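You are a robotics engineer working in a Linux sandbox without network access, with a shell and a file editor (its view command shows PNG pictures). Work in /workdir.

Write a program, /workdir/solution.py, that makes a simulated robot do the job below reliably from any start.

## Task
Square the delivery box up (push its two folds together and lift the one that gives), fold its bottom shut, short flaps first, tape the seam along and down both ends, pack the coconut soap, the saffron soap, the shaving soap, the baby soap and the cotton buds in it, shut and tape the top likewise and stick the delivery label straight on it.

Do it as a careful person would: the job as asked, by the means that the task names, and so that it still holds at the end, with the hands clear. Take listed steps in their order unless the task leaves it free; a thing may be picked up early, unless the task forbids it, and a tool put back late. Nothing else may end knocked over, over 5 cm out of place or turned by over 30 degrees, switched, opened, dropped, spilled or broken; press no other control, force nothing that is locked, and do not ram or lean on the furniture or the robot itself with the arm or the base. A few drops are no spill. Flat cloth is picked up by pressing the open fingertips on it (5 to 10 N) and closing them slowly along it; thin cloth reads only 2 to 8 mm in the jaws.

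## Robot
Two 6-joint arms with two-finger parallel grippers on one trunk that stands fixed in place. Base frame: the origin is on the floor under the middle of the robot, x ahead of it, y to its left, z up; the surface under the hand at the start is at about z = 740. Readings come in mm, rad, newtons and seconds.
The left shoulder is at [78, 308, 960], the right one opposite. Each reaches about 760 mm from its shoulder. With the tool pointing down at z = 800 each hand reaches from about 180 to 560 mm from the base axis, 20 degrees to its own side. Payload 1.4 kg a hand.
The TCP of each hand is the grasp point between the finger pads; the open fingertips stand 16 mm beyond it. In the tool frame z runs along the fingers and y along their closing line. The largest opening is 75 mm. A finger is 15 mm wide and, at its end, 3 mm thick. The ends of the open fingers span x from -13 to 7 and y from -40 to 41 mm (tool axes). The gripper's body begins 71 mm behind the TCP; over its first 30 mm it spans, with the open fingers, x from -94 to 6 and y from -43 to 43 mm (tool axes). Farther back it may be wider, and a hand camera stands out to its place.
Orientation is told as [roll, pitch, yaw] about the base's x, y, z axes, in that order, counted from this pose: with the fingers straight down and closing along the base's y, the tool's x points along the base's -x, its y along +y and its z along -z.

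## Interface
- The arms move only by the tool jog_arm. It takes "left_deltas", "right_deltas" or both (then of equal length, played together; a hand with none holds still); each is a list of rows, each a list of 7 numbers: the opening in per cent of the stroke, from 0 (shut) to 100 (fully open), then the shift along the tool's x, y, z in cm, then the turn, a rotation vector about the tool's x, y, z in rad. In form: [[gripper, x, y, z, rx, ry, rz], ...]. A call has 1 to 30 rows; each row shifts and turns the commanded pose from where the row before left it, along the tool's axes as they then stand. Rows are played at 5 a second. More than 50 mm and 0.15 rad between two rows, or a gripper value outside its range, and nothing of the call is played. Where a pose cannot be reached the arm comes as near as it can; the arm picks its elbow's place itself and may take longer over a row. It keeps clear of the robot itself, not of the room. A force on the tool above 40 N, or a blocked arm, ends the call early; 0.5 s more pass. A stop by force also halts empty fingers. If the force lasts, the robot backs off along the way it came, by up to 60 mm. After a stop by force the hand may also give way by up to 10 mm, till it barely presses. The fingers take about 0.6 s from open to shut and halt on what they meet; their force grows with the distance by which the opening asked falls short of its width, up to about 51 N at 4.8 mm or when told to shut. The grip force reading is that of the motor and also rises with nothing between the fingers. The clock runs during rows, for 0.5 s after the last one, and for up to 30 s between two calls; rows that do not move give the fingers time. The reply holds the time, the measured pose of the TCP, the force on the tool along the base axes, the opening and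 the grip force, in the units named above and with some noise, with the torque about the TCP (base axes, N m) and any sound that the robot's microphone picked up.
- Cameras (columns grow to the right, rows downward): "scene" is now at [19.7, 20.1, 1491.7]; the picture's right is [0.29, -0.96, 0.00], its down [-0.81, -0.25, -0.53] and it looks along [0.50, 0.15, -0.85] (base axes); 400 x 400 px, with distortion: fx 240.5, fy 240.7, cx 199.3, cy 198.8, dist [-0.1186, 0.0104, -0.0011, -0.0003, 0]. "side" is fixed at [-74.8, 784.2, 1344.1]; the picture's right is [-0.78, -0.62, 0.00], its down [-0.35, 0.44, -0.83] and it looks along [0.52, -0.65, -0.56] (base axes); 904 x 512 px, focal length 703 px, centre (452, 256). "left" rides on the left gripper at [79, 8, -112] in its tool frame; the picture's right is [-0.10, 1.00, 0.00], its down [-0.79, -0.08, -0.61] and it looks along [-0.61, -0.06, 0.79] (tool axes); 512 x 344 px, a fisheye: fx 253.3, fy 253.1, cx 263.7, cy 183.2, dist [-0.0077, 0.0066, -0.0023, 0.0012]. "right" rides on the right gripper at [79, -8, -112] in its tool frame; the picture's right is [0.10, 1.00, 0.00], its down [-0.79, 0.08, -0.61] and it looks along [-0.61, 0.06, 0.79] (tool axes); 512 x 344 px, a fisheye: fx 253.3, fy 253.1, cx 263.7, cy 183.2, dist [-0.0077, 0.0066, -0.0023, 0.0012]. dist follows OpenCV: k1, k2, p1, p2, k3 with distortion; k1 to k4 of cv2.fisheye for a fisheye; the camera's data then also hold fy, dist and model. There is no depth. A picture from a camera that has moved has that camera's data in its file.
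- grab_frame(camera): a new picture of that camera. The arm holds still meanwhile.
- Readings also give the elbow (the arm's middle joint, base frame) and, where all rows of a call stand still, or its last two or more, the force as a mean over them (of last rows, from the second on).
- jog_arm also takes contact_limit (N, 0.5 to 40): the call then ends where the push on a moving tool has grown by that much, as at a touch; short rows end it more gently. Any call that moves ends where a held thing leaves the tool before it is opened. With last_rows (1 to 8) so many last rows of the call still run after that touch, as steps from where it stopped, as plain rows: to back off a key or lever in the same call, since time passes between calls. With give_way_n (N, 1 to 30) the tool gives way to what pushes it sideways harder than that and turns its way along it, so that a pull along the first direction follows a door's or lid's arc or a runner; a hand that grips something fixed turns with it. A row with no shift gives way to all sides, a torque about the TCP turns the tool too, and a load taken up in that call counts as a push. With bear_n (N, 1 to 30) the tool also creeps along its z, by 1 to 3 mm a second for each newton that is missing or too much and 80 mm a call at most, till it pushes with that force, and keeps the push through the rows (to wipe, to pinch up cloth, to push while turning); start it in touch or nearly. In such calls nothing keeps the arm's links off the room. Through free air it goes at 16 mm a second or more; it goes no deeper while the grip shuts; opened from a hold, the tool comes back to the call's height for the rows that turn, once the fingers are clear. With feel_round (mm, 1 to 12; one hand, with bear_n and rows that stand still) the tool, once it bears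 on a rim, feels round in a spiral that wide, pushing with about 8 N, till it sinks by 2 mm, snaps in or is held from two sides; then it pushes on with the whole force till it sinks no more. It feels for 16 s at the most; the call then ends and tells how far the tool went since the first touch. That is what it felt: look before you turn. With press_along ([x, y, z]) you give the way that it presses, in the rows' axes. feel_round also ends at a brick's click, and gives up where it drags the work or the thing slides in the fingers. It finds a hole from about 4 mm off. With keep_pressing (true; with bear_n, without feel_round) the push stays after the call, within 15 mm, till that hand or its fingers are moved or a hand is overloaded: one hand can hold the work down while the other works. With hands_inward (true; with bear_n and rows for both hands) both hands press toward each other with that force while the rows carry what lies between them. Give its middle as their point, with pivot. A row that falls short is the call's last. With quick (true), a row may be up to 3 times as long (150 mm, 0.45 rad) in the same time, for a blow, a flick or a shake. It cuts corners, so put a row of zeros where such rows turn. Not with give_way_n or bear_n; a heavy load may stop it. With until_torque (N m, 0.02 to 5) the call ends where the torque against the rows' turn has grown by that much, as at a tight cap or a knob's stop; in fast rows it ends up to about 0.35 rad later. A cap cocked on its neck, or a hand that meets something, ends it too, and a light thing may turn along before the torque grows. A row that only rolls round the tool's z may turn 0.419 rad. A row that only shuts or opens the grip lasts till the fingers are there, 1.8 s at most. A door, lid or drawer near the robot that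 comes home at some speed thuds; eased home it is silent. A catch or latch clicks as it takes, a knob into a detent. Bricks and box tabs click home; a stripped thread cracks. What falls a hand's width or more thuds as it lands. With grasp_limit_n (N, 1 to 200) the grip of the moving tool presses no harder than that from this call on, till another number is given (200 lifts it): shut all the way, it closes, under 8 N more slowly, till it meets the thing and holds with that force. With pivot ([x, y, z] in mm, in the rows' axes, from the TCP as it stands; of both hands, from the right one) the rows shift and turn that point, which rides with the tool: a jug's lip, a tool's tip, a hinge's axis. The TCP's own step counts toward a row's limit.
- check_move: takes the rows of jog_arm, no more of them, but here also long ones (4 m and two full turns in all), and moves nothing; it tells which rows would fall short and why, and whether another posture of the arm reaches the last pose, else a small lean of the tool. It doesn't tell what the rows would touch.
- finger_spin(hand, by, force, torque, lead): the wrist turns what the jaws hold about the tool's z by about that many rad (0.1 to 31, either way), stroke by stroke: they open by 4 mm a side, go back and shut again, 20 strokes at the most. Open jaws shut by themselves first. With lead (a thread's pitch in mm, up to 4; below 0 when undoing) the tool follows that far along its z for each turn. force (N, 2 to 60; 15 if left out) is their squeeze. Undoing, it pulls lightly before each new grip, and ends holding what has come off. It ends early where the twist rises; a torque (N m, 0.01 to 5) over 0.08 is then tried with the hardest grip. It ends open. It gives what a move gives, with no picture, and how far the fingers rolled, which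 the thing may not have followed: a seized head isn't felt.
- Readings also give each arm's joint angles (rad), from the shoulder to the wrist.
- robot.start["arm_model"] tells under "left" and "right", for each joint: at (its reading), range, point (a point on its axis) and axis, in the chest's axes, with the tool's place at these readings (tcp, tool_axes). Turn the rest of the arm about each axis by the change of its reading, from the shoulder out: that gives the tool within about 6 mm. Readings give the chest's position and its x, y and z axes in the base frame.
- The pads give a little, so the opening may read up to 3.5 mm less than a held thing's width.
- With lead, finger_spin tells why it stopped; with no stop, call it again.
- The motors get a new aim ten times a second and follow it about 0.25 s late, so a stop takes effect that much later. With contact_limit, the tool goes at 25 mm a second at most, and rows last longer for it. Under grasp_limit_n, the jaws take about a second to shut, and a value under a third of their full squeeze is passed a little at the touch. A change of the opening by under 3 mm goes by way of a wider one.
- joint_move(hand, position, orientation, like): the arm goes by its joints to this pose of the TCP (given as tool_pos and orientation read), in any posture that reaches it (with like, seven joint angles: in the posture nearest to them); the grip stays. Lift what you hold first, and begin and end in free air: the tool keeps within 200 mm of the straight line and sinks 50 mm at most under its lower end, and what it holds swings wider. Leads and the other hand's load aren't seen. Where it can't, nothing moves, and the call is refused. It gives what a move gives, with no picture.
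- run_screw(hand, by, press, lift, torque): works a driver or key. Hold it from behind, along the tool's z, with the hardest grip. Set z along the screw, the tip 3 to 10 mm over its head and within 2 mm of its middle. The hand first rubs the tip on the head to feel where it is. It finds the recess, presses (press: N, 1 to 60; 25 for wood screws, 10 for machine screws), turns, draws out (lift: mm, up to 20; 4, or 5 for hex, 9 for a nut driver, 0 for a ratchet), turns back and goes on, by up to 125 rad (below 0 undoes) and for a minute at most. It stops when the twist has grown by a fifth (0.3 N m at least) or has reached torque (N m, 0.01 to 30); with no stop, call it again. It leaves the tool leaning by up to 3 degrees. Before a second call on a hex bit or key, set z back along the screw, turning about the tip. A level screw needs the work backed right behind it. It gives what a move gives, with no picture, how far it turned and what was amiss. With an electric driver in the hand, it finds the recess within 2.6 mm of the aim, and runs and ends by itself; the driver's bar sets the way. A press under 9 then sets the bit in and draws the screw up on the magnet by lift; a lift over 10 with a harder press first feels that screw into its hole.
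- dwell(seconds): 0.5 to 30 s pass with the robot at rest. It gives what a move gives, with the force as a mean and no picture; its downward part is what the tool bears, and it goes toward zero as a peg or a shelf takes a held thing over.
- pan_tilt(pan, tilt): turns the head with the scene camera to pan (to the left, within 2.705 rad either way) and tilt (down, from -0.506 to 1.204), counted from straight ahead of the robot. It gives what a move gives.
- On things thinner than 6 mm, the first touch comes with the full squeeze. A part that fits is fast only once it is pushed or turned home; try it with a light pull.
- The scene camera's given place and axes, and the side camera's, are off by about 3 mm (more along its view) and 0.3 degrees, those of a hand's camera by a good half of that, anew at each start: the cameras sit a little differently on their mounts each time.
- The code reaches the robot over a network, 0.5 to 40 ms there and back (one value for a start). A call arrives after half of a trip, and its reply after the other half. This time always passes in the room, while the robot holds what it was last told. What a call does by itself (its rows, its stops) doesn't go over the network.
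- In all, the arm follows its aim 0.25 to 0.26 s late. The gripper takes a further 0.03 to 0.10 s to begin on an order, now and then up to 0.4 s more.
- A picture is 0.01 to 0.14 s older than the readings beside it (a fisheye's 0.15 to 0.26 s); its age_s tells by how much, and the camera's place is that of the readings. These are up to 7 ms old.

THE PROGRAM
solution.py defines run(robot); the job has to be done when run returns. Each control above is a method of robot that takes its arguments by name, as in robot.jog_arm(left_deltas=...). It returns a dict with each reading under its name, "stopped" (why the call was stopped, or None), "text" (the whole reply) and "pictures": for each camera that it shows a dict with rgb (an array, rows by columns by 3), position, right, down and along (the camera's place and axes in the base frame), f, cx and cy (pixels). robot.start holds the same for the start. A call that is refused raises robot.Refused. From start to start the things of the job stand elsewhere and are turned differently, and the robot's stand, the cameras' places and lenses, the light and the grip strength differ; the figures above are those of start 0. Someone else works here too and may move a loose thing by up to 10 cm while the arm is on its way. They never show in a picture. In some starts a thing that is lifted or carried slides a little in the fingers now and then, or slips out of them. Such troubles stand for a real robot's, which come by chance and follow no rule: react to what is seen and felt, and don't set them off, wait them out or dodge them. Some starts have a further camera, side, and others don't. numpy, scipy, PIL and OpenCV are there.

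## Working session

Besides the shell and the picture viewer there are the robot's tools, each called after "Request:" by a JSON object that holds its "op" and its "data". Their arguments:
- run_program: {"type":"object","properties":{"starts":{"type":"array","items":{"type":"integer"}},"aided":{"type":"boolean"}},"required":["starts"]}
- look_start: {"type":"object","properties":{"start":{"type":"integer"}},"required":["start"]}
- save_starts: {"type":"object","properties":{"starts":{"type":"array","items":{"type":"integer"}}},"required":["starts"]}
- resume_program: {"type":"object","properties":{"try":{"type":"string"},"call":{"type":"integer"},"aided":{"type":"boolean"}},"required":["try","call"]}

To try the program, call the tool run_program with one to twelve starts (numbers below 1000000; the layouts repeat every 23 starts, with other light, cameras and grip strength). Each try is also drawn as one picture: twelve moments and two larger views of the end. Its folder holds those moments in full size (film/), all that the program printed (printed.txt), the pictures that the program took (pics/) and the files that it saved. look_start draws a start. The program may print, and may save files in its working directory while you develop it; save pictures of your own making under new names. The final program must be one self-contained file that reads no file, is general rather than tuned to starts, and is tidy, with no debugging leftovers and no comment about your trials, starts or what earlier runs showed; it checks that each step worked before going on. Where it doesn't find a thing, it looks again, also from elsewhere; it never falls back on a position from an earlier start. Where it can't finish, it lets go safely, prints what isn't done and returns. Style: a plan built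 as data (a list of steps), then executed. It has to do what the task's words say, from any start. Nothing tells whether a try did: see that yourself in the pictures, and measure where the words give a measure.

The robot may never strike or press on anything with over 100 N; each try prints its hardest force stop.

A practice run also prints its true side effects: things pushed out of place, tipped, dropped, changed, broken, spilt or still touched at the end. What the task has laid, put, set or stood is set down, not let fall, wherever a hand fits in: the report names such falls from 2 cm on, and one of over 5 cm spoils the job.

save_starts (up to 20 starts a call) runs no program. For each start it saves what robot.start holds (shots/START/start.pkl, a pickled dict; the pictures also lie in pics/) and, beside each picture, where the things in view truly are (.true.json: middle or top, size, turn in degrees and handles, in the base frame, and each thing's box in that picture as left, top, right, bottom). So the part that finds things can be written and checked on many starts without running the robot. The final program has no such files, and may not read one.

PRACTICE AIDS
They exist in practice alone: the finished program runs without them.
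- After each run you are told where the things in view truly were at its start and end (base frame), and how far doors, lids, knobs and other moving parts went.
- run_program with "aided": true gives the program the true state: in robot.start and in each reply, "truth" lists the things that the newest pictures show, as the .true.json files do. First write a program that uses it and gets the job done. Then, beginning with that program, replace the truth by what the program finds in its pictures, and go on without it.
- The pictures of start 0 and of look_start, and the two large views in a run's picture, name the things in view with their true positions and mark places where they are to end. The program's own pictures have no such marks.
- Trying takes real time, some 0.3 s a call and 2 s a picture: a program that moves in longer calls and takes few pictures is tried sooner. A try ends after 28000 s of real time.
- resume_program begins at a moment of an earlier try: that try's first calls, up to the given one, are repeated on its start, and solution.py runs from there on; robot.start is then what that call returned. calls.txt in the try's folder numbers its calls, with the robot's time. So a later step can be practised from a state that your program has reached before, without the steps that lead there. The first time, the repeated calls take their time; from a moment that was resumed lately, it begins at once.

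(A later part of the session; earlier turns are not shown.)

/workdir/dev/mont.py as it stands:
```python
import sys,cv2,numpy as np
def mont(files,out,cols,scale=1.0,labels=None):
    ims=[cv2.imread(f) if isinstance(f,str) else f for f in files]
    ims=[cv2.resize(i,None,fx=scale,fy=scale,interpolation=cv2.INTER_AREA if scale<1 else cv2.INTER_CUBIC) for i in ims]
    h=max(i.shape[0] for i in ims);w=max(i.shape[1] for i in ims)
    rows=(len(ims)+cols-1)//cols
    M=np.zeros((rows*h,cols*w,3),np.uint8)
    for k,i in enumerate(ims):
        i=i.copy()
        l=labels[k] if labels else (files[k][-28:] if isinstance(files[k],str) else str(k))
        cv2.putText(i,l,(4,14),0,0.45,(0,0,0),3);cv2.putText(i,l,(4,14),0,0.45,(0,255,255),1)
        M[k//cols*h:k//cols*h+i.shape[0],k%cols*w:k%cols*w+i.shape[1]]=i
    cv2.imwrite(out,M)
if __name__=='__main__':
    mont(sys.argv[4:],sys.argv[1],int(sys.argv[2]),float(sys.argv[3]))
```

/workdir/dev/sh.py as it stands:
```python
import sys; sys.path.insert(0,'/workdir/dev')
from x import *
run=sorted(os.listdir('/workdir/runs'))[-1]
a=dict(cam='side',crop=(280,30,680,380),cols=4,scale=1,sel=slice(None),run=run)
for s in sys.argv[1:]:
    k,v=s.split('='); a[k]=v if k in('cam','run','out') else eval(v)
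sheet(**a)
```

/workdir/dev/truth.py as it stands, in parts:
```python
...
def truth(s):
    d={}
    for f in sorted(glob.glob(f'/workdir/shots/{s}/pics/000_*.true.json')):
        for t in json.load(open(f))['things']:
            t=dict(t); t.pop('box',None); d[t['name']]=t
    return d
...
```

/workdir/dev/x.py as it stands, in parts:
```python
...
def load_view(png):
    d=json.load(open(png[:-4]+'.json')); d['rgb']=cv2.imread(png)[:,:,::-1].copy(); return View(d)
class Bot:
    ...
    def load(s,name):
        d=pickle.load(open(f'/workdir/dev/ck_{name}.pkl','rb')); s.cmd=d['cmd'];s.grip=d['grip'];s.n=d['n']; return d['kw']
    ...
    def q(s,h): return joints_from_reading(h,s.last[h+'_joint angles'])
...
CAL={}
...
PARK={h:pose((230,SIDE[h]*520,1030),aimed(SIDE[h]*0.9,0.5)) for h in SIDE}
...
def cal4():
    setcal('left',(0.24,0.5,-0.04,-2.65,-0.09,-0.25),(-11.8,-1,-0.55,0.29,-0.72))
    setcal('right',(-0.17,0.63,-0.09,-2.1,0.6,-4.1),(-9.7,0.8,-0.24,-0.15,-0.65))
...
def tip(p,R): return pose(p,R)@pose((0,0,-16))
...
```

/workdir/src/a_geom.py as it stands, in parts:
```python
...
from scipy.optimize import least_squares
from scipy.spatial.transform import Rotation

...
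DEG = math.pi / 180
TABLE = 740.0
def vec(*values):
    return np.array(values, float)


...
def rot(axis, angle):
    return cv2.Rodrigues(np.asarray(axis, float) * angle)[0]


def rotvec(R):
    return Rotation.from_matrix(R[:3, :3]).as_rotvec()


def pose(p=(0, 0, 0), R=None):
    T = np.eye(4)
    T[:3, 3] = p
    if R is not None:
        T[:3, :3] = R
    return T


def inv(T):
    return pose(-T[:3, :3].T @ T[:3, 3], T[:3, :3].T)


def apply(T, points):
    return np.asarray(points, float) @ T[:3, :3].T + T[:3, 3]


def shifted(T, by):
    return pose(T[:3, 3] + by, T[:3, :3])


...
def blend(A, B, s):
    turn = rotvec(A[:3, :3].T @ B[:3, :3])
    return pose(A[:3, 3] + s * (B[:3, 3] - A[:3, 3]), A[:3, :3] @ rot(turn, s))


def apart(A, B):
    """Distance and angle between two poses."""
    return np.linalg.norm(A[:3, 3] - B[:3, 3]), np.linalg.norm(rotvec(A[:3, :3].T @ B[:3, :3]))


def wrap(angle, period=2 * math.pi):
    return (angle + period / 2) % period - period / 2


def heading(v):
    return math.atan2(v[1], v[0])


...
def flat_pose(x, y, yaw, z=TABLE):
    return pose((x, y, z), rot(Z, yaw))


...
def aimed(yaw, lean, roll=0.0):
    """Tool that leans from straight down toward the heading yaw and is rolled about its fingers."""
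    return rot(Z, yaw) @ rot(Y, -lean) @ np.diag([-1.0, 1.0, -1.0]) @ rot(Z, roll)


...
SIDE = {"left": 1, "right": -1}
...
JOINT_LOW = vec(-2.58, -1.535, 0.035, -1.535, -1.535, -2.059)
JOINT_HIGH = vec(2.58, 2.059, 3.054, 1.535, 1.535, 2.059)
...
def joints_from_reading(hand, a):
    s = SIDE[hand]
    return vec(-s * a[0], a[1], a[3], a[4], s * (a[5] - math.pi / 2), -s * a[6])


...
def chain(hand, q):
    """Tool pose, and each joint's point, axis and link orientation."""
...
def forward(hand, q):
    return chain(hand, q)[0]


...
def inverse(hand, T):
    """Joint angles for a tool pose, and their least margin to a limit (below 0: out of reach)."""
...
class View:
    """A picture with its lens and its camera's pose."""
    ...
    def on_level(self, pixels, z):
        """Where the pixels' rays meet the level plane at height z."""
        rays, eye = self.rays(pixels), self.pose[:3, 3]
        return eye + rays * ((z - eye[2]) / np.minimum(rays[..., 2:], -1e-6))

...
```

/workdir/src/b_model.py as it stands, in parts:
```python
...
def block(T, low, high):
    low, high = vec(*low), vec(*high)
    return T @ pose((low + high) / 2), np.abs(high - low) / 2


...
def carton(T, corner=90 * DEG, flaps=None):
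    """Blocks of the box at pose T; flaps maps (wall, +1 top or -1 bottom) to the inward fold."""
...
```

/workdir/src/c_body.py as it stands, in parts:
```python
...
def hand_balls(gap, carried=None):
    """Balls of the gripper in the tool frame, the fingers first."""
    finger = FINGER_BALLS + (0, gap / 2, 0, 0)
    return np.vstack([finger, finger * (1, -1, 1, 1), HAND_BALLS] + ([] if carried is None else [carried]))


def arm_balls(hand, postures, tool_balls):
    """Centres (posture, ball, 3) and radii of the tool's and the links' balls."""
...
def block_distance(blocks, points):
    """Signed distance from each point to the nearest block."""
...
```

View /workdir/view/a.jpg

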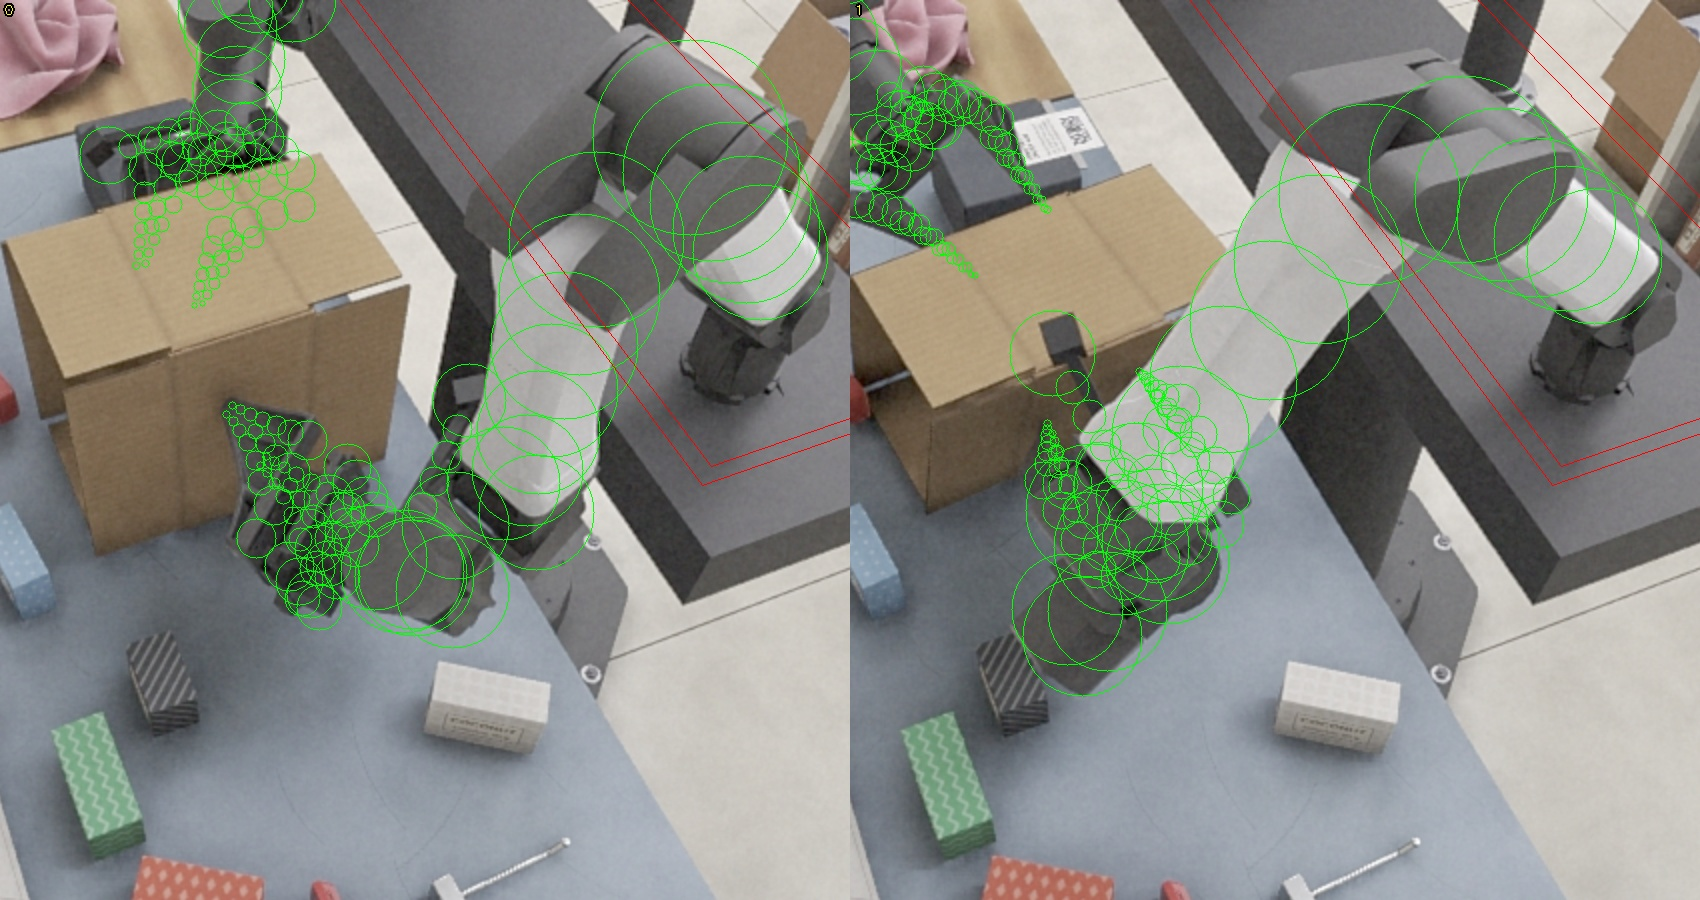

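```bash
cd /workdir && cat >> dev/x.py <<'E'
from c_body import *
def layout_blocks(l,goods=True):
    B=[(pose((500,0,690)),vec(500,1000,50)),block(np.eye(4),(-70,-430,835),(195,430,895)),(flat_pose(*l['feeder'][:2],l['feeder'][2]*DEG,777.5),vec(60,59,37.5))]
    G=flat_pose(*l['gun'][:2],l['gun'][2]*DEG,769); B+=[block(G,(-153,-29,-15),(-20,-6,15)),block(G,(-20,-63,-29),(154,63,29))]
    S={'coconut soap':(76,30,52),'saffron soap':(76,30,52),'shaving soap':(56,34,40),'baby soap':(70,28,48),'cotton buds':(80,36,44)}
    if goods:
        for n,g in l['goods'].items(): B.append((flat_pose(g[0],g[1],g[2]*DEG,740+S[n][2]/2),vec(*S[n])/2))
    return B
E
cat > /tmp/t.py <<'E'
import sys; sys.path.insert(0,'/workdir/dev')
from x import *
v=load_view('runs/016_start4/pics/056_side.png')
for z in (850,893,920): print(z,v.on_level(np.array([[679.5,277.5],[667,302]]),z))
L=pickle.load(open('dev/layouts.pkl','rb'))
for lay in (0,4,5,6,7,9):
  l=L[lay]; B=layout_blocks(l); xc=np.clip(l['box'][0],360,500); yc=l['box'][1]
  for name,rolls,gap,rng in (('open90',(-90,90),75,90),('open60',(-90,90),75,60),('shut90',(-90,-45,0,45,90),0,90)):
    out=[]
    for h in SIDE:
      s=SIDE[h]; best=(-999,); hb=hand_balls(gap)
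      for roll in rolls:
       for de in (15,25,35,45,55,65):
        for p0 in range(10,100,10):
            Q=[inverse(h,tip(vec(xc,yc+s*77,z),rot(Y,-(p0-d*rng/90)*DEG)@rot(X,-s*de*DEG)@aimed(0,0,s*roll*DEG))) for d,z in ((0,860),(30,905),(60,905),(90,850))]
            m=min(q[1] for q in Q)
            if m*100<best[0]: continue
            C,r=arm_balls(h,[q[0] for q in Q],hb)
            if (s*(C[:,:len(hb),1]-yc)-r[:len(hb)]-73.6)[:,24*2-10:].min()<3: continue
            c=(block_distance(B,C)-r).min()
            best=max(best,(round(min(m*100,c-10)),roll,de,p0,round(m*100),round(c)))
      out.append(best)
    print(lay,name,*out)
E
python3 /tmp/t.py
```

```text
850 [[158.12 424.61 850.  ]
 [194.06 450.44 850.  ]]
893 [[185.85 443.1  893.  ]
 [219.52 467.3  893.  ]]
920 [[203.27 454.71 920.  ]
 [235.5  477.88 920.  ]]
0 open90 (19, -90, 55, 60, 29, 29) (8, 90, 55, 60, 27, 18)
0 open60 (41, -90, 45, 40, 41, 55) (10, 90, 55, 50, 44, 20)
0 shut90 (20, 0, 55, 60, 20, 31) (15, 0, 45, 70, 30, 25)
4 open90 (26, -90, 55, 70, 26, 44) (9, 90, 55, 60, 41, 19)
4 open60 (47, -90, 45, 50, 47, 59) (11, 90, 55, 60, 41, 21)
4 shut90 (26, -90, 55, 70, 26, 54) (24, -45, 45, 70, 34, 34)
5 open90 (19, -90, 55, 60, 33, 29) (23, 90, 55, 50, 40, 33)
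5 open60 (39, -90, 45, 40, 39, 49) (32, 90, 55, 20, 42, 42)
5 shut90 (20, 45, 65, 60, 20, 31) (30, 90, 55, 40, 35, 40)
6 open90 (16, 90, 55, 70, 16, 41) (17, 90, 55, 70, 17, 37)
6 open60 (34, 90, 55, 60, 48, 44) (30, 90, 55, 60, 46, 40)
6 shut90 (27, 0, 55, 70, 27, 40) (30, 45, 55, 70, 30, 48)
7 open90 (26, 90, 55, 40, 26, 41) (8, 90, 55, 50, 14, 18)
7 open60 (34, 90, 55, 40, 35, 44) (10, 90, 55, 50, 14, 20)
7 shut90 (35, 45, 55, 50, 35, 61) (16, 0, 55, 50, 23, 26)
9 open90 (19, 90, 55, 50, 19, 33) (16, -90, 45, 50, 23, 26)
9 open60 (32, 90, 55, 30, 42, 42) (22, -90, 45, 20, 22, 40)
9 shut90 (19, 90, 55, 50, 19, 33) (27, 0, 65, 60, 35, 37)
```

```bash
cd /workdir
cat > src/d_rig.py <<'E'
from c_body import *

# ----------------------------------------------------------------------------------------------
# Moving the soft arms
# ----------------------------------------------------------------------------------------------

TIP = vec(0, 0, 16)
STROKE = 75.0
SOFTNESS = 1 / vec(90, 90, 90, 10, 10, 9)
UNREAD_FLEX = vec(0.11, 0.11, 0.11, 0.035, 0.035, 0.035)
FIXED = {
    "table": [block(np.eye(4), (0, -1500, 500), (1500, 1500, TABLE))],
    "trunk": [block(np.eye(4), (-90, -448, 830), (190, 448, 897)), block(np.eye(4), (-90, -50, 890), (15, 50, 1560))],
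}


class Trouble(Exception):
    """A step did not go as it should."""


class Stopped(Trouble):
    """A move ended early."""


class Aim:
    """Where the tool is truly to be, and the force with which its point `at` is to push there."""

    def __init__(self, T, push=(0, 0, 0), at=TIP):
        self.pose, self.push, self.at = T, np.asarray(push, float), at

    def toward(self, other, s):
        return Aim(blend(self.pose, other.pose, s), self.push + s * (other.push - self.push),
                   other.at if other.push.any() else self.at)


def tip_at(point, R, push=(0, 0, 0)):
    return Aim(pose(point, R) @ pose(-TIP), push)


class Arm:
    """One arm: its errors, its load and what it was last told."""

    def __init__(self, hand, reply):
        self.hand = hand
        self.zeros, self.stand = np.zeros(6), np.eye(4)
        self.weight, self.weight_at, self.carried = 0.0, np.zeros(3), None
        self.read(reply)
        self.command, self.opening, self.aim = self.reading, self.gap, Aim(self.reading)

    def read(self, reply):
        turn = Rotation.from_euler("xyz", reply[self.hand + "_orientation"]).as_matrix()
        self.reading = pose(reply[self.hand + "_tool_pos"], turn @ np.diag([-1.0, 1.0, -1.0]))
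        self.gap = min(STROKE, max(0.0, reply[self.hand + "_finger_gap"]))
        self.angles = joints_from_reading(self.hand, reply[self.hand + "_joint angles"])

    def carry(self, weight=0.0, at=(0, 0, 0), balls=None):
        self.weight, self.weight_at, self.carried = weight, vec(*at), balls

    def balls(self, gap=None):
        return hand_balls(max(self.gap, self.opening) if gap is None else gap, self.carried)

    def body(self, postures, gap=None):
        centres, radii = arm_balls(self.hand, postures, self.balls(gap))
        return apply(self.stand, centres), radii

    def posture_for(self, T):
        return inverse(self.hand, inv(self.stand) @ T)

    def pose_for(self, posture):
        return self.stand @ forward(self.hand, posture)

    def lag(self):
        return inverse(self.hand, self.command)[0] - inverse(self.hand, self.reading)[0]

    def posture(self):
        return inverse(self.hand, self.reading)[0] + self.zeros - UNREAD_FLEX * self.lag()

    def tool(self):
        return self.pose_for(self.posture())

    def tip(self):
        return apply(self.tool(), TIP)

    def levers(self, posture, at):
        """Joint torques for each newton along the base axes at a point of the tool."""
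        T, points, axes, _ = chain(self.hand, posture)
        return np.cross(axes, apply(T, at) - points) / 1000

    def order(self, aim):
        """The command that brings the tool to the aim."""
        posture, margin = self.posture_for(aim.pose)
        if margin < -0.03:
            raise Trouble(f"the {self.hand} hand cannot reach {aim.pose[:3, 3].round()}")
        torque = np.zeros(6)
        if aim.push.any():
            torque += self.levers(posture, aim.at) @ aim.push
        if self.weight:
            torque += self.levers(posture, self.weight_at)[:, 2] * self.weight
        told = posture - self.zeros + SOFTNESS * (1 + UNREAD_FLEX) * torque
        return forward(self.hand, np.clip(told, COMMAND_LOW, COMMAND_HIGH))

    def push(self, at=TIP):
        """The force with which the tool pushes, from how far the joints give way."""
        posture = self.posture()
        torque = self.lag() / SOFTNESS - self.levers(posture, self.weight_at)[:, 2] * self.weight
        trust = vec(1, 1, 1, 6, 6, 6)
        return np.linalg.lstsq(self.levers(posture, at) * trust[:, None], torque * trust, rcond=None)[0]


COMMAND_LOW = np.maximum(JOINT_LOW + 0.004, vec(-9, -9, 0.3, -9, -9, -9))
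COMMAND_HIGH = JOINT_HIGH - 0.004


class Rig:
    """The robot, with moves that keep clear of the known things."""

    def __init__(self, robot):
        self.robot = robot
        self.arms = {hand: Arm(hand, robot.start) for hand in SIDE}
        self.things = dict(FIXED)
        self.random = np.random.default_rng(0)

    def call(self, control, **arguments):
        reply = getattr(self.robot, control)(**arguments)
        if "t" in reply:
            for arm in self.arms.values():
                arm.read(reply)
        return reply

    def wait(self, seconds):
        self.call("dwell", seconds=seconds)

    def play(self, tracks, **options):
        """Plays, for each hand, a list of (aim, command) pairs, one to a row."""
        count = max(len(track) for track in tracks.values())
        for first in range(0, count, 30):
            rows = {}
            for hand, track in tracks.items():
                arm, rows[hand + "_deltas"] = self.arms[hand], []
                for index in range(first, min(count, first + 30)):
                    arm.aim, command = track[min(index, len(track) - 1)]
                    change, arm.command = inv(arm.command) @ command, command
                    row = np.r_[100 * arm.opening / STROKE, change[:3, 3] / 10, rotvec(change)]
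                    rows[hand + "_deltas"].append(row.tolist())
            reply = self.call("jog_arm", **rows, **options)
            if reply["stopped"] or "out of reach" in reply["text"]:
                for hand in tracks:
                    arm = self.arms[hand]
                    arm.command = arm.reading
                    arm.aim = Aim(arm.tool())
                raise Stopped(reply["stopped"] or "a hand could not go all the way")

    def follow(self, step=10.0, turn=0.1, **ways):
        """Both hands go straight from aim to aim, in step with each other."""
        ways = {hand: [a if isinstance(a, Aim) else Aim(a) for a in (way if isinstance(way, list) else [way])]
                for hand, way in ways.items()}
        tracks = {hand: [(self.arms[hand].aim, self.arms[hand].command)] for hand in ways}
        for index in range(max(len(way) for way in ways.values())):
            legs = {hand: (tracks[hand][-1][0], way[min(index, len(way) - 1)]) for hand, way in ways.items()}
            rows = 1.0
            for hand, (start, end) in legs.items():
                far, wide = apart(start.pose, end.pose)
                told_far, told_wide = apart(tracks[hand][-1][1], self.arms[hand].order(end))
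                rows = max(rows, far / step, wide / turn, told_far / max(step, 15), told_wide / 0.12)
            rows = math.ceil(rows - 0.05)
            for row in range(1, rows + 1):
                self._add_row(tracks, {hand: start.toward(end, row / rows) for hand, (start, end) in legs.items()})
        self.play({hand: track[1:] for hand, track in tracks.items()})

    def _add_row(self, tracks, aims):
        orders = {hand: (tracks[hand][-1][1], self.arms[hand].order(aim)) for hand, aim in aims.items()}
        parts = int(max((vec(*apart(*pair)) / (48, 0.145)).max() for pair in orders.values())) + 1
        for hand, (before, after) in orders.items():
            tracks[hand] += [(aims[hand], blend(before, after, (part + 1) / parts)) for part in range(parts)]

    def grip(self, limit=None, **gaps):
        for hand, gap in gaps.items():
            self.arms[hand].opening = gap
        options = {} if limit is None else {"grasp_limit_n": limit}
        self.play({hand: [(self.arms[hand].aim, self.arms[hand].command)] for hand in gaps}, **options)

    def blocks(self, without=()):
        return [b for name, blocks in self.things.items() if name not in without for b in blocks]

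    def other(self, hand):
        return self.arms["left" if hand == "right" else "right"]

    def room(self, hand, postures, blocks, beside=None, gap=None):
        """Clearance of each ball in each posture from the blocks and from the other arm's balls."""
        centres, radii = self.arms[hand].body(postures, gap)
        room = block_distance(blocks, centres)
        if beside is not None:
            distances = cdist(centres.reshape(-1, 3), beside[0].reshape(-1, 3)) - beside[1]
            room = np.minimum(room, distances.min(1).reshape(room.shape) - 10)
        return room - radii

    def ease(self, hand, poses, blocks, gap=None, beside=None, floor=-np.inf):
        """How comfortably the poses are reached: the least of clearance (mm) and joint margin (0.01 rad)."""
        solved = []
        for T in poses:
            solved.append(self.arms[hand].posture_for(T.pose if isinstance(T, Aim) else T))
            if 100 * solved[-1][1] <= floor:
                return 100 * solved[-1][1]
        postures, margins = zip(*solved)
        return min(100 * min(margins), self.room(hand, np.array(postures), blocks, beside, gap).min())

    def route(self, hand, goal, beside, margin=18.0):
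        """Postures that lead to the goal clear of everything."""
        arm, blocks = self.arms[hand], self.blocks()
        ends = np.array([arm.posture_for(arm.aim.pose)[0], goal])
        end_room, end_centres = self.room(hand, ends, blocks, beside), arm.body(ends)[0]

        def free(a, b):
            postures = np.linspace(a, b, int(np.abs((b - a) * JOINT_SWEEP).sum() / 14) + 2)
            for some in (postures[2::5], postures):
                if len(some):
                    gone = np.linalg.norm(arm.body(some)[0][:, None] - end_centres, axis=-1)
                    needed = np.minimum(margin, (end_room - 3 + 0.12 * gone).min(1))
                    if (self.room(hand, some, blocks, beside) < needed).any():
                        return False
            return True

        path = self._search(*ends, free)
        if path is None:
            raise Trouble(f"no free way for the {hand} arm")
        for _ in range(25 if len(path) > 2 else 0):
            first, last = sorted(self.random.uniform(0, len(path) - 1, 2))
            a, b = (path[int(s)] + s % 1 * (path[int(s) + 1] - path[int(s)]) for s in (first, last))
            if int(first) < int(last) and free(a, b):
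                path = path[:int(first) + 1] + [a, b] + path[int(last) + 1:]
        return path

    def _search(self, start, goal, free):
        """Grows a tree of postures from either end till the two join."""
        if free(start, goal):
            return [start, goal]
        trees = [[[start]], [[goal]]]
        for attempt in range(1500):
            tree, facing = trees[attempt % 2], trees[1 - attempt % 2]
            spread = vec(0.4, 0.5, 0.5, 0.6, 0.5, 0.6) * self.random.uniform(0.2, 1 + attempt / 300)
            target = start + self.random.uniform() * (goal - start) + spread * self.random.normal(size=6)
            target = np.clip(target, COMMAND_LOW + 0.12, COMMAND_HIGH - 0.12)
            branch = min(tree, key=lambda path: np.linalg.norm((path[-1] - target) * JOINT_SWEEP))
            far = np.linalg.norm((branch[-1] - target) * JOINT_SWEEP)
            target = branch[-1] + (target - branch[-1]) * min(1, self.random.uniform(40, 250) / far)
            if free(branch[-1], target):
                tree.append(branch + [target])
                nearest = min(facing, key=lambda path: np.linalg.norm((path[-1] - target) * JOINT_SWEEP))
                if free(target, nearest[-1]):
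                    return (tree[-1] + nearest[::-1])[::1 - 2 * (attempt % 2)]
        return None

    def travel(self, step=40.0, **goals):
        """Takes the hands to their goals through free air, both at once where their ways are apart."""
        standing = {hand: arm.posture() for hand, arm in self.arms.items()}
        paths = {}
        for hand, goal in goals.items():
            arm, other = self.arms[hand], self.other(hand)
            posture, margin = arm.posture_for(goal.pose if isinstance(goal, Aim) else goal)
            if margin < -0.03:
                raise Trouble(f"the {hand} hand cannot reach its goal")
            paths[hand] = self._paced(arm, self.route(hand, posture, other.body(standing[other.hand])), step)
            standing[hand] = posture
        groups = [[hand] for hand in paths]
        if len(paths) == 2:
            rows = np.arange(max(len(path) for path in paths.values()))
            (a, ra), (b, rb) = (self.arms[h].body(p[np.minimum(rows, len(p) - 1)]) for h, p in paths.items())
            if min((cdist(p, q) - ra[:, None] - rb).min() for p, q in zip(a, b)) > 50:
                groups = [list(paths)]
        for group in groups:
            self.follow(48, 0.145, **{hand: [self.arms[hand].pose_for(q) for q in paths[hand]] for hand in group})

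    @staticmethod
    def _paced(arm, path, step):
        """One posture for each row along the path, with a gentle start and end."""
        fine = np.vstack([np.linspace(a, b, 12, endpoint=False) for a, b in zip(path, path[1:])] + [path[-1]])
        poses = [arm.pose_for(q) for q in fine]
        costs = [max(vec(*apart(a, b)) / (step, 0.12 * step / 40)) for a, b in zip(poses, poses[1:])]
        costs = np.r_[0, np.cumsum(np.maximum(costs, np.abs(np.diff(fine, axis=0)).max(1) / 0.2))]
        speeds = np.r_[0.5, np.ones(math.ceil(max(0, costs[-1] - 1.4))), 0.6, 0.3]
        marks = np.cumsum(speeds) / speeds.sum() * costs[-1]
        return np.column_stack([np.interp(marks, costs, joint) for joint in fine.T])


JOINT_SWEEP = vec(450, 450, 400, 250, 180, 100)
E
sed -i 's/^from scipy.spatial.transform import Rotation/from scipy.spatial.distance import cdist\nfrom scipy.spatial.transform import Rotation/' src/a_geom.py
cat > dev/y.py <<'E'
"""experiments on top of Rig"""
import sys; sys.path.insert(0,'/workdir/dev')
import x as OLD
from x import pickle,os,glob,json,boxstate,load_view,mont,rectify,grid,layout_blocks,PARK
from d_rig import *
class XRig(Rig):
    n=0
    def call(s,control,**kw):
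        r=Rig.call(s,control,**kw); s.n+=1
        if 't' in r: s.t=r['t']; s.last={k:v for k,v in r.items() if k not in('pictures','truth')}
        for t in r.get('truth',[]): s.truth[t['name']]=t
        odd=[l for l in r['text'].split('\n') if not l.startswith(('t:','left_','right_','chest','head','taken','stops so far')) and 'joints allow' not in l]
        if odd or r['stopped']: print('!',s.n,control,r['stopped'] or odd)
        return r
    def look(s,c): return View(s.call('grab_frame',camera=c)['pictures'][c])
    def save(s,name,**kw):
        d=dict(s.__dict__); d.pop('robot'); d['kw']=kw
        pickle.dump(d,open(f'/workdir/dev/ck_{name}.pkl','wb')); print('CK',name,os.path.basename(os.getcwd()),s.n)
def begin(robot,ck=None,lay=4):
    g=XRig(robot); g.truth={}; OLD.cal4()
    d=pickle.load(open(f'/workdir/dev/ck_{ck}.pkl','rb')) if ck else {}
    if 'arms' in d:
        g.__dict__.update(d)
        if 't' in robot.start:
            for a in g.arms.values(): a.read(robot.start)
        return g
    g.things['stuff']=layout_blocks(pickle.load(open('/workdir/dev/layouts.pkl','rb'))[lay])[2:]+[block(np.eye(4),(690,0,740),(900,500,1010))]
    for h,a in g.arms.items():
        a.zeros,a.stand=OLD.CAL[h]
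        if d: a.command=d['cmd'][h]; a.opening=d['grip'][h]*.75; g.n=d['n']
        a.aim=Aim(a.tool())
    return g
def state(g,cams=('side',),say=True):
    s=OLD.state(g,cams,say)
    if s:
        g.fl={**getattr(g,'fl',{}),**s[2]}; g.things['box']=list(carton(s[0],s[1],g.fl).values()); g.B=s[0]; g.corner=s[1]
    return s
def tips(g): print('   ',*[f'{h} {a.tip().round(1)} {a.push().round(1)}' for h,a in g.arms.items()])
def quarter(g,T,xy,hx,hz,off=(0,0),f=4,p0={'left':70,'right':60},de=55,cams=('side',)):
    c=T[:3,3].copy(); yaw=heading(T[:3,1])-np.pi/2
    def W(h,d,out,f,lift=0):
        s=SIDE[h]; u=d/90; z=740+hx*np.sin(d*DEG)+hz*np.cos(d*DEG)+lift
        B=flat_pose(*(c[:2]*(1-u)+vec(*xy)*u),yaw*(1-u),z)@pose(R=rot(Y,d*DEG))
        return tip_at(apply(B,vec(off[0],s*(73.6+out+4),off[1])),B[:3,:3]@rot(Y,-p0[h]*DEG)@rot(X,-s*de*DEG)@aimed(0,0,-90*DEG),-s*B[:3,1]*f)
    for a in g.arms.values(): a.opening=75
    g.travel(**{h:W(h,0,20,0,10) for h in SIDE})
    g.follow(6,**{h:[W(h,0,0,0),W(h,0,0,f)] for h in SIDE}); state(g,cams); tips(g)
    g.follow(10,**{h:[W(h,d,0,f,10) for d in range(0,46,5)] for h in SIDE}); state(g,cams); tips(g)
    g.follow(10,**{h:[W(h,d,0,f,10) for d in range(50,91,5)]+[W(h,90,0,f,0)] for h in SIDE}); state(g,cams); tips(g)
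    g.follow(6,**{h:[W(h,90,0,0),W(h,90,25,0,10)] for h in SIDE}); return state(g,cams)
E
cat > solution.py <<'E'
import sys; sys.path.insert(0,'/workdir/dev')
from y import *
def run(robot):
    g=begin(robot,'tube'); s=state(g)
    g.follow(15,left=shifted(g.arms['left'].aim.pose,[0,30,30]),right=shifted(g.arms['right'].aim.pose,[0,-20,100]))
    T=flat_pose(*s[0][:2,3],heading(-s[0][:3,2]),843.6)
    quarter(g,T,(400,120),122,103.6,(0,20))
    g.travel(**PARK); g.call('pan_tilt',pan=0.2,tilt=0.95); state(g,('side','scene')); g.save('up')
E
```

```text
(no output)
```

Request:
{"op": "resume_program", "data": {"try": "016_start4", "call": 41, "aided": true}}

```text
start 4: the program ran to its end; ended at 95 s after 15 calls; force stops 0; side effects: none; picture: runs/017_start4/film.png
truly, at the start (base frame, mm): delivery box middle [410.0, 200.0, 742.0], turned -90.0 degrees; coconut soap middle [316.0, 441.0, 766.0], turned 145.0 degrees; delivery box inside top [365.0, 200.0, 813.0], turned -90.0 degrees; saffron soap middle [543.0, 493.0, 766.0], turned 148.0 degrees; shaving soap middle [514.0, 339.0, 760.0], turned 90.0 degrees; baby soap middle [582.0, 207.0, 764.0], turned 98.0 degrees; cotton buds middle [578.0, 395.0, 762.0], turned -89.0 degrees; delivery label middle [313.0, -135.0, 815.0], turned -90.0 degrees; delivery box back bottom flap middle [324.0, 60.0, 751.0], turned to 0.0 degrees (shut 90.0, open 0.0); label feeder middle [351.0, -135.0, 777.0], turned -90.0 degrees; delivery box back wall middle [410.0, 60.0, 751.0], turned to 178.0 degrees (shut 90.0, open 0.0); delivery box front bottom flap middle [324.0, 200.0, 742.0], turned to 0.0 degrees (shut 90.0, open 0.0); delivery box left bottom flap middle [328.0, 230.0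, 748.0], turned to 0.0 degrees (shut 90.0, open 0.0); delivery box back top flap middle [496.0, 60.0, 751.0], turned to 0.0 degrees (shut 90.0, open 0.0); delivery box left wall middle [410.0, 230.0, 748.0], turned to 2.0 degrees (shut 90.0, open 0.0); display hook middle [352.0, 542.0, 751.0], turned -87.0 degrees
truly, at the end (base frame, mm): delivery box middle [426.0, 194.0, 861.0], turned -179.0 degrees; coconut soap middle [316.0, 441.0, 766.0], turned 145.0 degrees; delivery box inside top [428.0, 122.0, 906.0], turned -179.0 degrees; saffron soap middle [543.0, 493.0, 766.0], turned 148.0 degrees; shaving soap middle [514.0, 339.0, 760.0], turned 90.0 degrees; baby soap middle [582.0, 207.0, 764.0], turned 98.0 degrees; cotton buds middle [578.0, 395.0, 762.0], turned -89.0 degrees; delivery label middle [313.0, -135.0, 815.0], turned -90.0 degrees; display hook middle [352.0, 542.0, 751.0], turned -87.0 degrees; pink face cloth middle [381.0, -421.0, 760.0], its own corners [[315.0, -353.0, 748.0], [306.0, -480.0, 744.0], [458.0, -497.0, 745.0], [459.0, -319.0, 743.0]], 33% lying open; display hook middle [352.0, 603.0, 751.0], turned -92.0 degrees; display hook middle [352.0, 659.0, 751.0], turned -88.0 degrees; red price ticket middle [465.0, 535.0, 755.0], turned -87.0 degrees; thumb nut middle [465.0, 605.0, 747.0], turned -90.0 degrees; purple bath sock middle [430.0, -674.0, 745.0], its own corners (two of the hem, then the upper outer ends) [[311.0, -576.0, 748.0], [400.0, -739.0, 746.0], [582.0, -737.0, 747.0], [579.0, -675.0, 750.0]], the middle of its top edge [414.0, -656.0, 745.0], 100% lying open; delivery box front bottom flap middle [426.0, 193.0, 948.0], turned to 0.1 degrees (shut 90.0, open 0.0)
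truly, parts that move: delivery box back bottom flap turns from 90 (shut) to 0 (open) degrees: 0 at the start, 0 to 0 on the way, 0 at the end; delivery box back wall turns from 90 (shut) to 0 (open) degrees: 178 at the start, 45 to 178 on the way, 93.9 at the end; delivery box front bottom flap turns from 90 (shut) to 0 (open) degrees: 0 at the start, 0 to 0.1 on the way, 0.1 at the end; delivery box left bottom flap turns from 90 (shut) to 0 (open) degrees: 0 at the start, 0 to 0 on the way, -0 at the end; delivery box back top flap turns from 90 (shut) to 0 (open) degrees: 0 at the start, 0 to 0.8 on the way, 0.8 at the end; delivery box left wall turns from 90 (shut) to 0 (open) degrees: 2 at the start, 2 to 135 on the way, 86.1 at the end; delivery box right wall turns from 90 (shut) to 0 (open) degrees: 135 at the start, 86.1 to 135 on the way, 86.1 at the end; delivery box left top flap turns from 90 (shut) to 0 (open) degrees: 0 at the start, 0 to 0 on the way, 0 at the end
42 box [404. 138. 843.] x [-0.    0.05 -1.  ] z [-1. -0.  0.] c 92.8 bb=0 lb=0 bt=0 lt=0 rt=0
46 box [404. 139. 844.] x [-0.  0. -1.] z [-1. -0. -0.] c 90.1 bb=0 fb=0 lb=0 bt=0 ft=0 lt=0
    left [403.  215.9 865.5] [ 1.6 -5.4  0.2] right [400.2  62.2 868.5] [ 4.5  7.8 -2.4]
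48 box [399. 131. 903.] x [-0.64 -0.   -0.76] z [-0.76 -0.01  0.64] c 88.4 bb=0 fb=0 lb=0 bt=0 ft=0 lt=0
    left [412.3 206.9 925.5] [ 1.3 -5.5 -1. ] right [410.3  53.8 924.1] [ 0.2  3.4 -0.2]
50 box [412. 121. 877.] x [-0.98 -0.02 -0.18] z [-0.18  0.01  0.98] c 86.2 bb=0 fb=0 bt=1 ft=-1 lt=0
    left [420.2 197.7 867.4] [-0.3 -4.4 -1.6] right [417.9  44.5 871.6] [ 0.1  4.3 -1.7]
52 box [423. 122. 861.] x [-1.   -0.02  0.  ] z [ 0. -0.  1.] c 86.1 bb=0 fb=0 lb=-0 bt=1 ft=-1
CK up 017_start4 56
```

```bash
cd /workdir && python3 dev/sh.py cols=5 scale=0.8 'sel=slice(1,None)'
```

```text
(no output)
```

View /workdir/view/a.jpg

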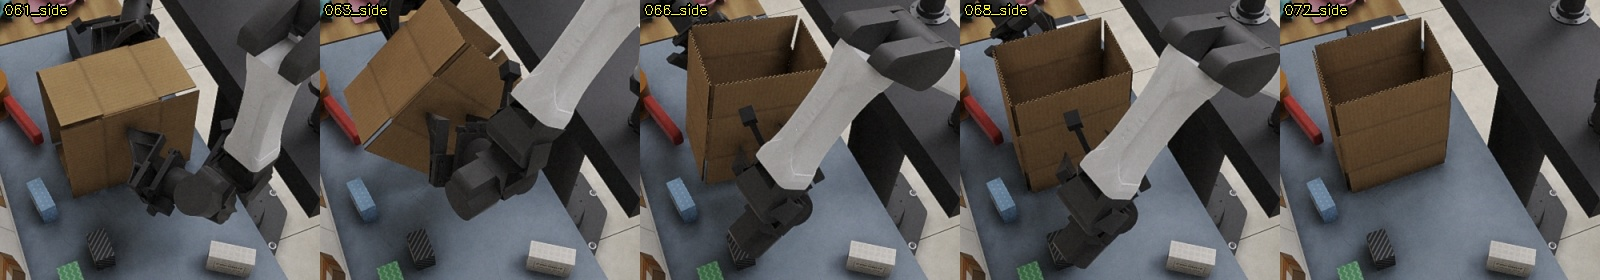

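```bash
cd /workdir && cat >> dev/y.py <<'E'
def upright(g):
    """level frame at the table under the box's middle, x ahead; and hinge height of the short flaps"""
    B=g.B; return flat_pose(*B[:2,3],wrap(heading(B[:3,0]),np.pi),B[2,3])
def short_way(F,e,R,thetas,dy=0):
    W=[]
    for th in thetas:
        r=np.interp(th,[0,90,140],[50,42,36]); t=th*DEG
        W.append(tip_at(apply(F,[e*(101.8-r*np.sin(t)+5*np.cos(t)),dy,47+r*np.cos(t)+4*np.sin(t)]),R))
    return W
def plan_short(g,F,corner):
    C=carton(F,corner); blocks=g.blocks(['box'])+[b for k,b in C.items() if k not in(('left',1),('right',1))]
    rng=np.random.default_rng(0); cand={}
    for h in SIDE:
        for e in (1,-1):
            L=[]
            for _ in range(500):
                p=(rng.uniform(-180,180),rng.uniform(0,40),rng.uniform(-180,180),rng.uniform(-20,20)); R=aimed(p[0]*DEG,p[1]*DEG,p[2]*DEG)
                W=short_way(F,e,R,(-15,45,90,135),p[3]); s=g.ease(h,W,blocks,0,floor=5)
                if s>5: L.append((s,p,R,g.arms[h].body(np.array([g.arms[h].posture_for(w.pose)[0] for w in W]),0)))
            cand[h,e]=sorted(L,key=lambda c:-c[0])[:30]
    best=(-99,)
    for e in (1,-1):
        for a in cand['left',e]:
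            for b in cand['right',-e]:
                d=min((cdist(p,q)-a[3][1][:,None]-b[3][1]).min() for p,q in zip(a[3][0],b[3][0]))
                s=min(a[0],b[0],d-25)
                if s>best[0]: best=(s,e,a,b,d)
    print(best[0],best[1],np.round(best[2][1]),np.round(best[3][1]),best[4])
    return {'left':(best[1],best[2][2],best[2][1][3]),'right':(-best[1],best[3][2],best[3][1][3])}
E
cat > solution.py <<'E'
import sys; sys.path.insert(0,'/workdir/dev')
from y import *
def run(robot):
    g=begin(robot,'up'); F=upright(g); P=plan_short(g,F,g.corner)
    for a in g.arms.values(): a.opening=0
    g.grip(left=0,right=0)
    def W(*th): return {h:short_way(F,P[h][0],P[h][1],th,P[h][2]) for h in SIDE}
    g.travel(**{h:w[0] for h,w in W(-35).items()})
    cams=('side','scene')
    for th in ((-10,0,15,30),(45,60,75,90),(105,120,135)):
        g.follow(6,**W(*th)); state(g,cams); tips(g)
    g.save('short135',P=P,F=F)
    g.wait(8)
    g.follow(6,**W(120,100,80,60,40)); state(g,cams); tips(g)
    g.wait(10);state(g,cams)
    g.save('short',P=P,F=F)
E
```

```text
(no output)
```

Request:
{"op": "resume_program", "data": {"try": "017_start4", "call": 56, "aided": true}}

```text
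start 4: the program crashed; ended at 107 s after 3 calls; force stops 0; side effects: none; picture: runs/018_start4/film.png
truly, at the start (base frame, mm): delivery box middle [410.0, 200.0, 742.0], turned -90.0 degrees; coconut soap middle [316.0, 441.0, 766.0], turned 145.0 degrees; delivery box inside top [365.0, 200.0, 813.0], turned -90.0 degrees; saffron soap middle [543.0, 493.0, 766.0], turned 148.0 degrees; shaving soap middle [514.0, 339.0, 760.0], turned 90.0 degrees; baby soap middle [582.0, 207.0, 764.0], turned 98.0 degrees; cotton buds middle [578.0, 395.0, 762.0], turned -89.0 degrees; delivery label middle [313.0, -135.0, 815.0], turned -90.0 degrees; delivery box back bottom flap middle [324.0, 60.0, 751.0], turned to 0.0 degrees (shut 90.0, open 0.0); label feeder middle [351.0, -135.0, 777.0], turned -90.0 degrees; delivery box back wall middle [410.0, 60.0, 751.0], turned to 178.0 degrees (shut 90.0, open 0.0); delivery box front bottom flap middle [324.0, 200.0, 742.0], turned to 0.0 degrees (shut 90.0, open 0.0); delivery box left bottom flap middle [328.0, 230.0, 748.0], turned to 0.0 degrees (shut 90.0, open 0.0); delivery box back top flap middle [496.0, 60.0, 751.0], turned to 0.0 degrees (shut 90.0, open 0.0); delivery box left wall middle [410.0, 230.0, 748.0], turned to 2.0 degrees (shut 90.0, open 0.0); display hook middle [352.0, 542.0, 751.0], turned -87.0 degrees
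truly, at the end (base frame, mm): delivery box middle [426.0, 194.0, 861.0], turned -179.0 degrees; coconut soap middle [316.0, 441.0, 766.0], turned 145.0 degrees; saffron soap middle [543.0, 493.0, 766.0], turned 148.0 degrees; shaving soap middle [514.0, 339.0, 760.0], turned 90.0 degrees; baby soap middle [582.0, 207.0, 764.0], turned 98.0 degrees; cotton buds middle [578.0, 395.0, 762.0], turned -89.0 degrees; delivery label middle [313.0, -135.0, 815.0], turned -90.0 degrees; delivery box left bottom flap middle [525.0, 123.0, 944.0], turned to -0.0 degrees (shut 90.0, open 0.0); delivery box right bottom flap middle [321.0, 120.0, 944.0], turned to 0.0 degrees (shut 90.0, open 0.0); delivery box left wall middle [525.0, 123.0, 861.0], turned to 86.1 degrees (shut 90.0, open 0.0); delivery box right wall middle [321.0, 120.0, 861.0], turned to 86.1 degrees (shut 90.0, open 0.0); delivery box front bottom flap middle [426.0, 193.0, 948.0], turned to 0.1 degrees (shut 90.0, open 0.0); delivery box back bottom flap middle [420.0, 50.0, 948.0], turned to 0.0 degrees (shut 90.0, open 0.0); delivery box back wall middle [420.0, 50.0, 861.0], turned to 93.9 degrees (shut 90.0, open 0.0); delivery box left top flap middle [525.0, 123.0, 779.0], turned to 0.0 degrees (shut 90.0, open 0.0); delivery box right top flap middle [322.0, 120.0, 779.0], turned to 1.3 degrees (shut 90.0, open 0.0)
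truly, parts that move: delivery box back bottom flap turns from 90 (shut) to 0 (open) degrees: 0 at the start, 0 to 0 on the way, 0 at the end; delivery box back wall turns from 90 (shut) to 0 (open) degrees: 178 at the start, 87.2 to 178 on the way, 93.9 at the end; delivery box front bottom flap turns from 90 (shut) to 0 (open) degrees: 0 at the start, 0 to 0.1 on the way, 0.1 at the end; delivery box left bottom flap turns from 90 (shut) to 0 (open) degrees: 0 at the start, 0 to 0 on the way, -0 at the end; delivery box back top flap turns from 90 (shut) to 0 (open) degrees: 0 at the start, 0 to 0.8 on the way, 0.8 at the end; delivery box left wall turns from 90 (shut) to 0 (open) degrees: 2 at the start, 2 to 92.8 on the way, 86.1 at the end; delivery box left top flap turns from 90 (shut) to 0 (open) degrees: 0 at the start, 0 to 0 on the way, 0 at the end; delivery box right wall turns from 90 (shut) to 0 (open) degrees: 92.8 at the start, 86.1 to 92.8 on the way, 86.1 at the end
-32.254401396115604 1 [-60.  27.  25.  -8.] [42. 31. -2.  9.] -7.254401396115604
! 59 jog_arm ['right hand out of reach, approached as far as the arm can: row 21 (row 21: the arm would meet the other arm; short by 24.0 mm and 0.087 rad)']
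Traceback (most recent call last):
  File "solution.py", line 8, in run
    g.travel(**{h:w[0] for h,w in W(-35).items()})
    ~~~~~~~~^^^^^^^^^^^^^^^^^^^^^^^^^^^^^^^^^^^^^^
  File "/workdir/src/d_rig.py", line 271, in travel
    self.follow(48, 0.145, **{hand: [self.arms[hand].pose_for(q) for q in paths[hand]] for hand in group})
    ~~~~~~~~~~~^^^^^^^^^^^^^^^^^^^^^^^^^^^^^^^^^^^^^^^^^^^^^^^^^^^^^^^^^^^^^^^^^^^^^^^^^^^^^^^^^^^^^^^^^^^
  File "/workdir/src/d_rig.py", line 168, in follow
    self.play({hand: track[1:] for hand, track in tracks.items()})
    ~~~~~~~~~^^^^^^^^^^^^^^^^^^^^^^^^^^^^^^^^^^^^^^^^^^^^^^^^^^^^^
  File "/workdir/src/d_rig.py", line 151, in play
    raise Stopped(reply["stopped"] or "a hand could not go all the way")
d_rig.Stopped: a hand could not go all the way
```

```bash
cd /workdir && python3 dev/sh.py cols=5 scale=0.8
```

```text
Traceback (most recent call last):
  File "/workdir/dev/sh.py", line 7, in <module>
    sheet(**a)
    ~~~~~^^^^^
  File "/workdir/dev/x.py", line 130, in sheet
    mont(ims,'/workdir/'+out,cols,scale,[os.path.basename(f)[:-4] for f in F])
    ~~~~^^^^^^^^^^^^^^^^^^^^^^^^^^^^^^^^^^^^^^^^^^^^^^^^^^^^^^^^^^^^^^^^^^^^^^
  File "/workdir/dev/mont.py", line 5, in mont
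    h=max(i.shape[0] for i in ims);w=max(i.shape[1] for i in ims)
ValueError: max() iterable argument is empty
```

View /workdir/view/a.jpg

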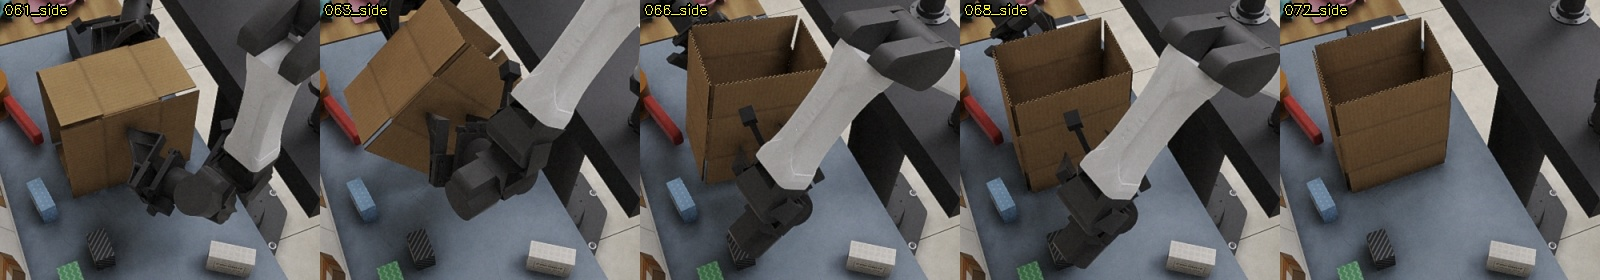

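```bash
cd /workdir && cat > solution.py <<'E'
import sys; sys.path.insert(0,'/workdir/dev')
from y import *
def run(robot):
    g=begin(robot,'up'); rng=np.random.default_rng(0); out=[]
    g.grip(left=0,right=20)
    while len(out)<350:
        R={h:aimed(-SIDE[h]*rng.uniform(-20,110)*DEG,rng.uniform(0,95)*DEG,rng.uniform(-3.1,3.1)) for h in SIDE}
        c=vec(rng.uniform(250,520),rng.uniform(-100,150),rng.uniform(830,1050)); d=rng.normal(size=3)*(70,0,70)
        P={h:[pose(c+SIDE[h]*(d+Y*(150-6.5*k)),R[h]) for k in range(26)] for h in SIDE}
        if min(inverse(h,P[h][k])[1] for h in SIDE for k in (0,12,25))<0.05: continue
        rows={}
        for h in SIDE:
            q0,q1=inverse(h,g.arms[h].command)[0],inverse(h,P[h][0])[0]
            P[h]=[forward(h,q0+u*(q1-q0)) for u in (0.2,0.4,0.6,0.8)]+P[h]; L=[g.arms[h].command]+P[h]
            rows[h+'_deltas']=[[0.,*(D[:3,3]/10).tolist(),*rotvec(D).tolist()] for D in (inv(a)@b for a,b in zip(L,L[1:]))]
        r=robot.check_move(**rows); out.append((P,r['text']))
        if len(out)<4: print({k:v for k,v in r.items() if k!='truth'})
    pickle.dump(out,open('/workdir/dev/selfcol.pkl','wb'))
E
```

```text
(no output)
```

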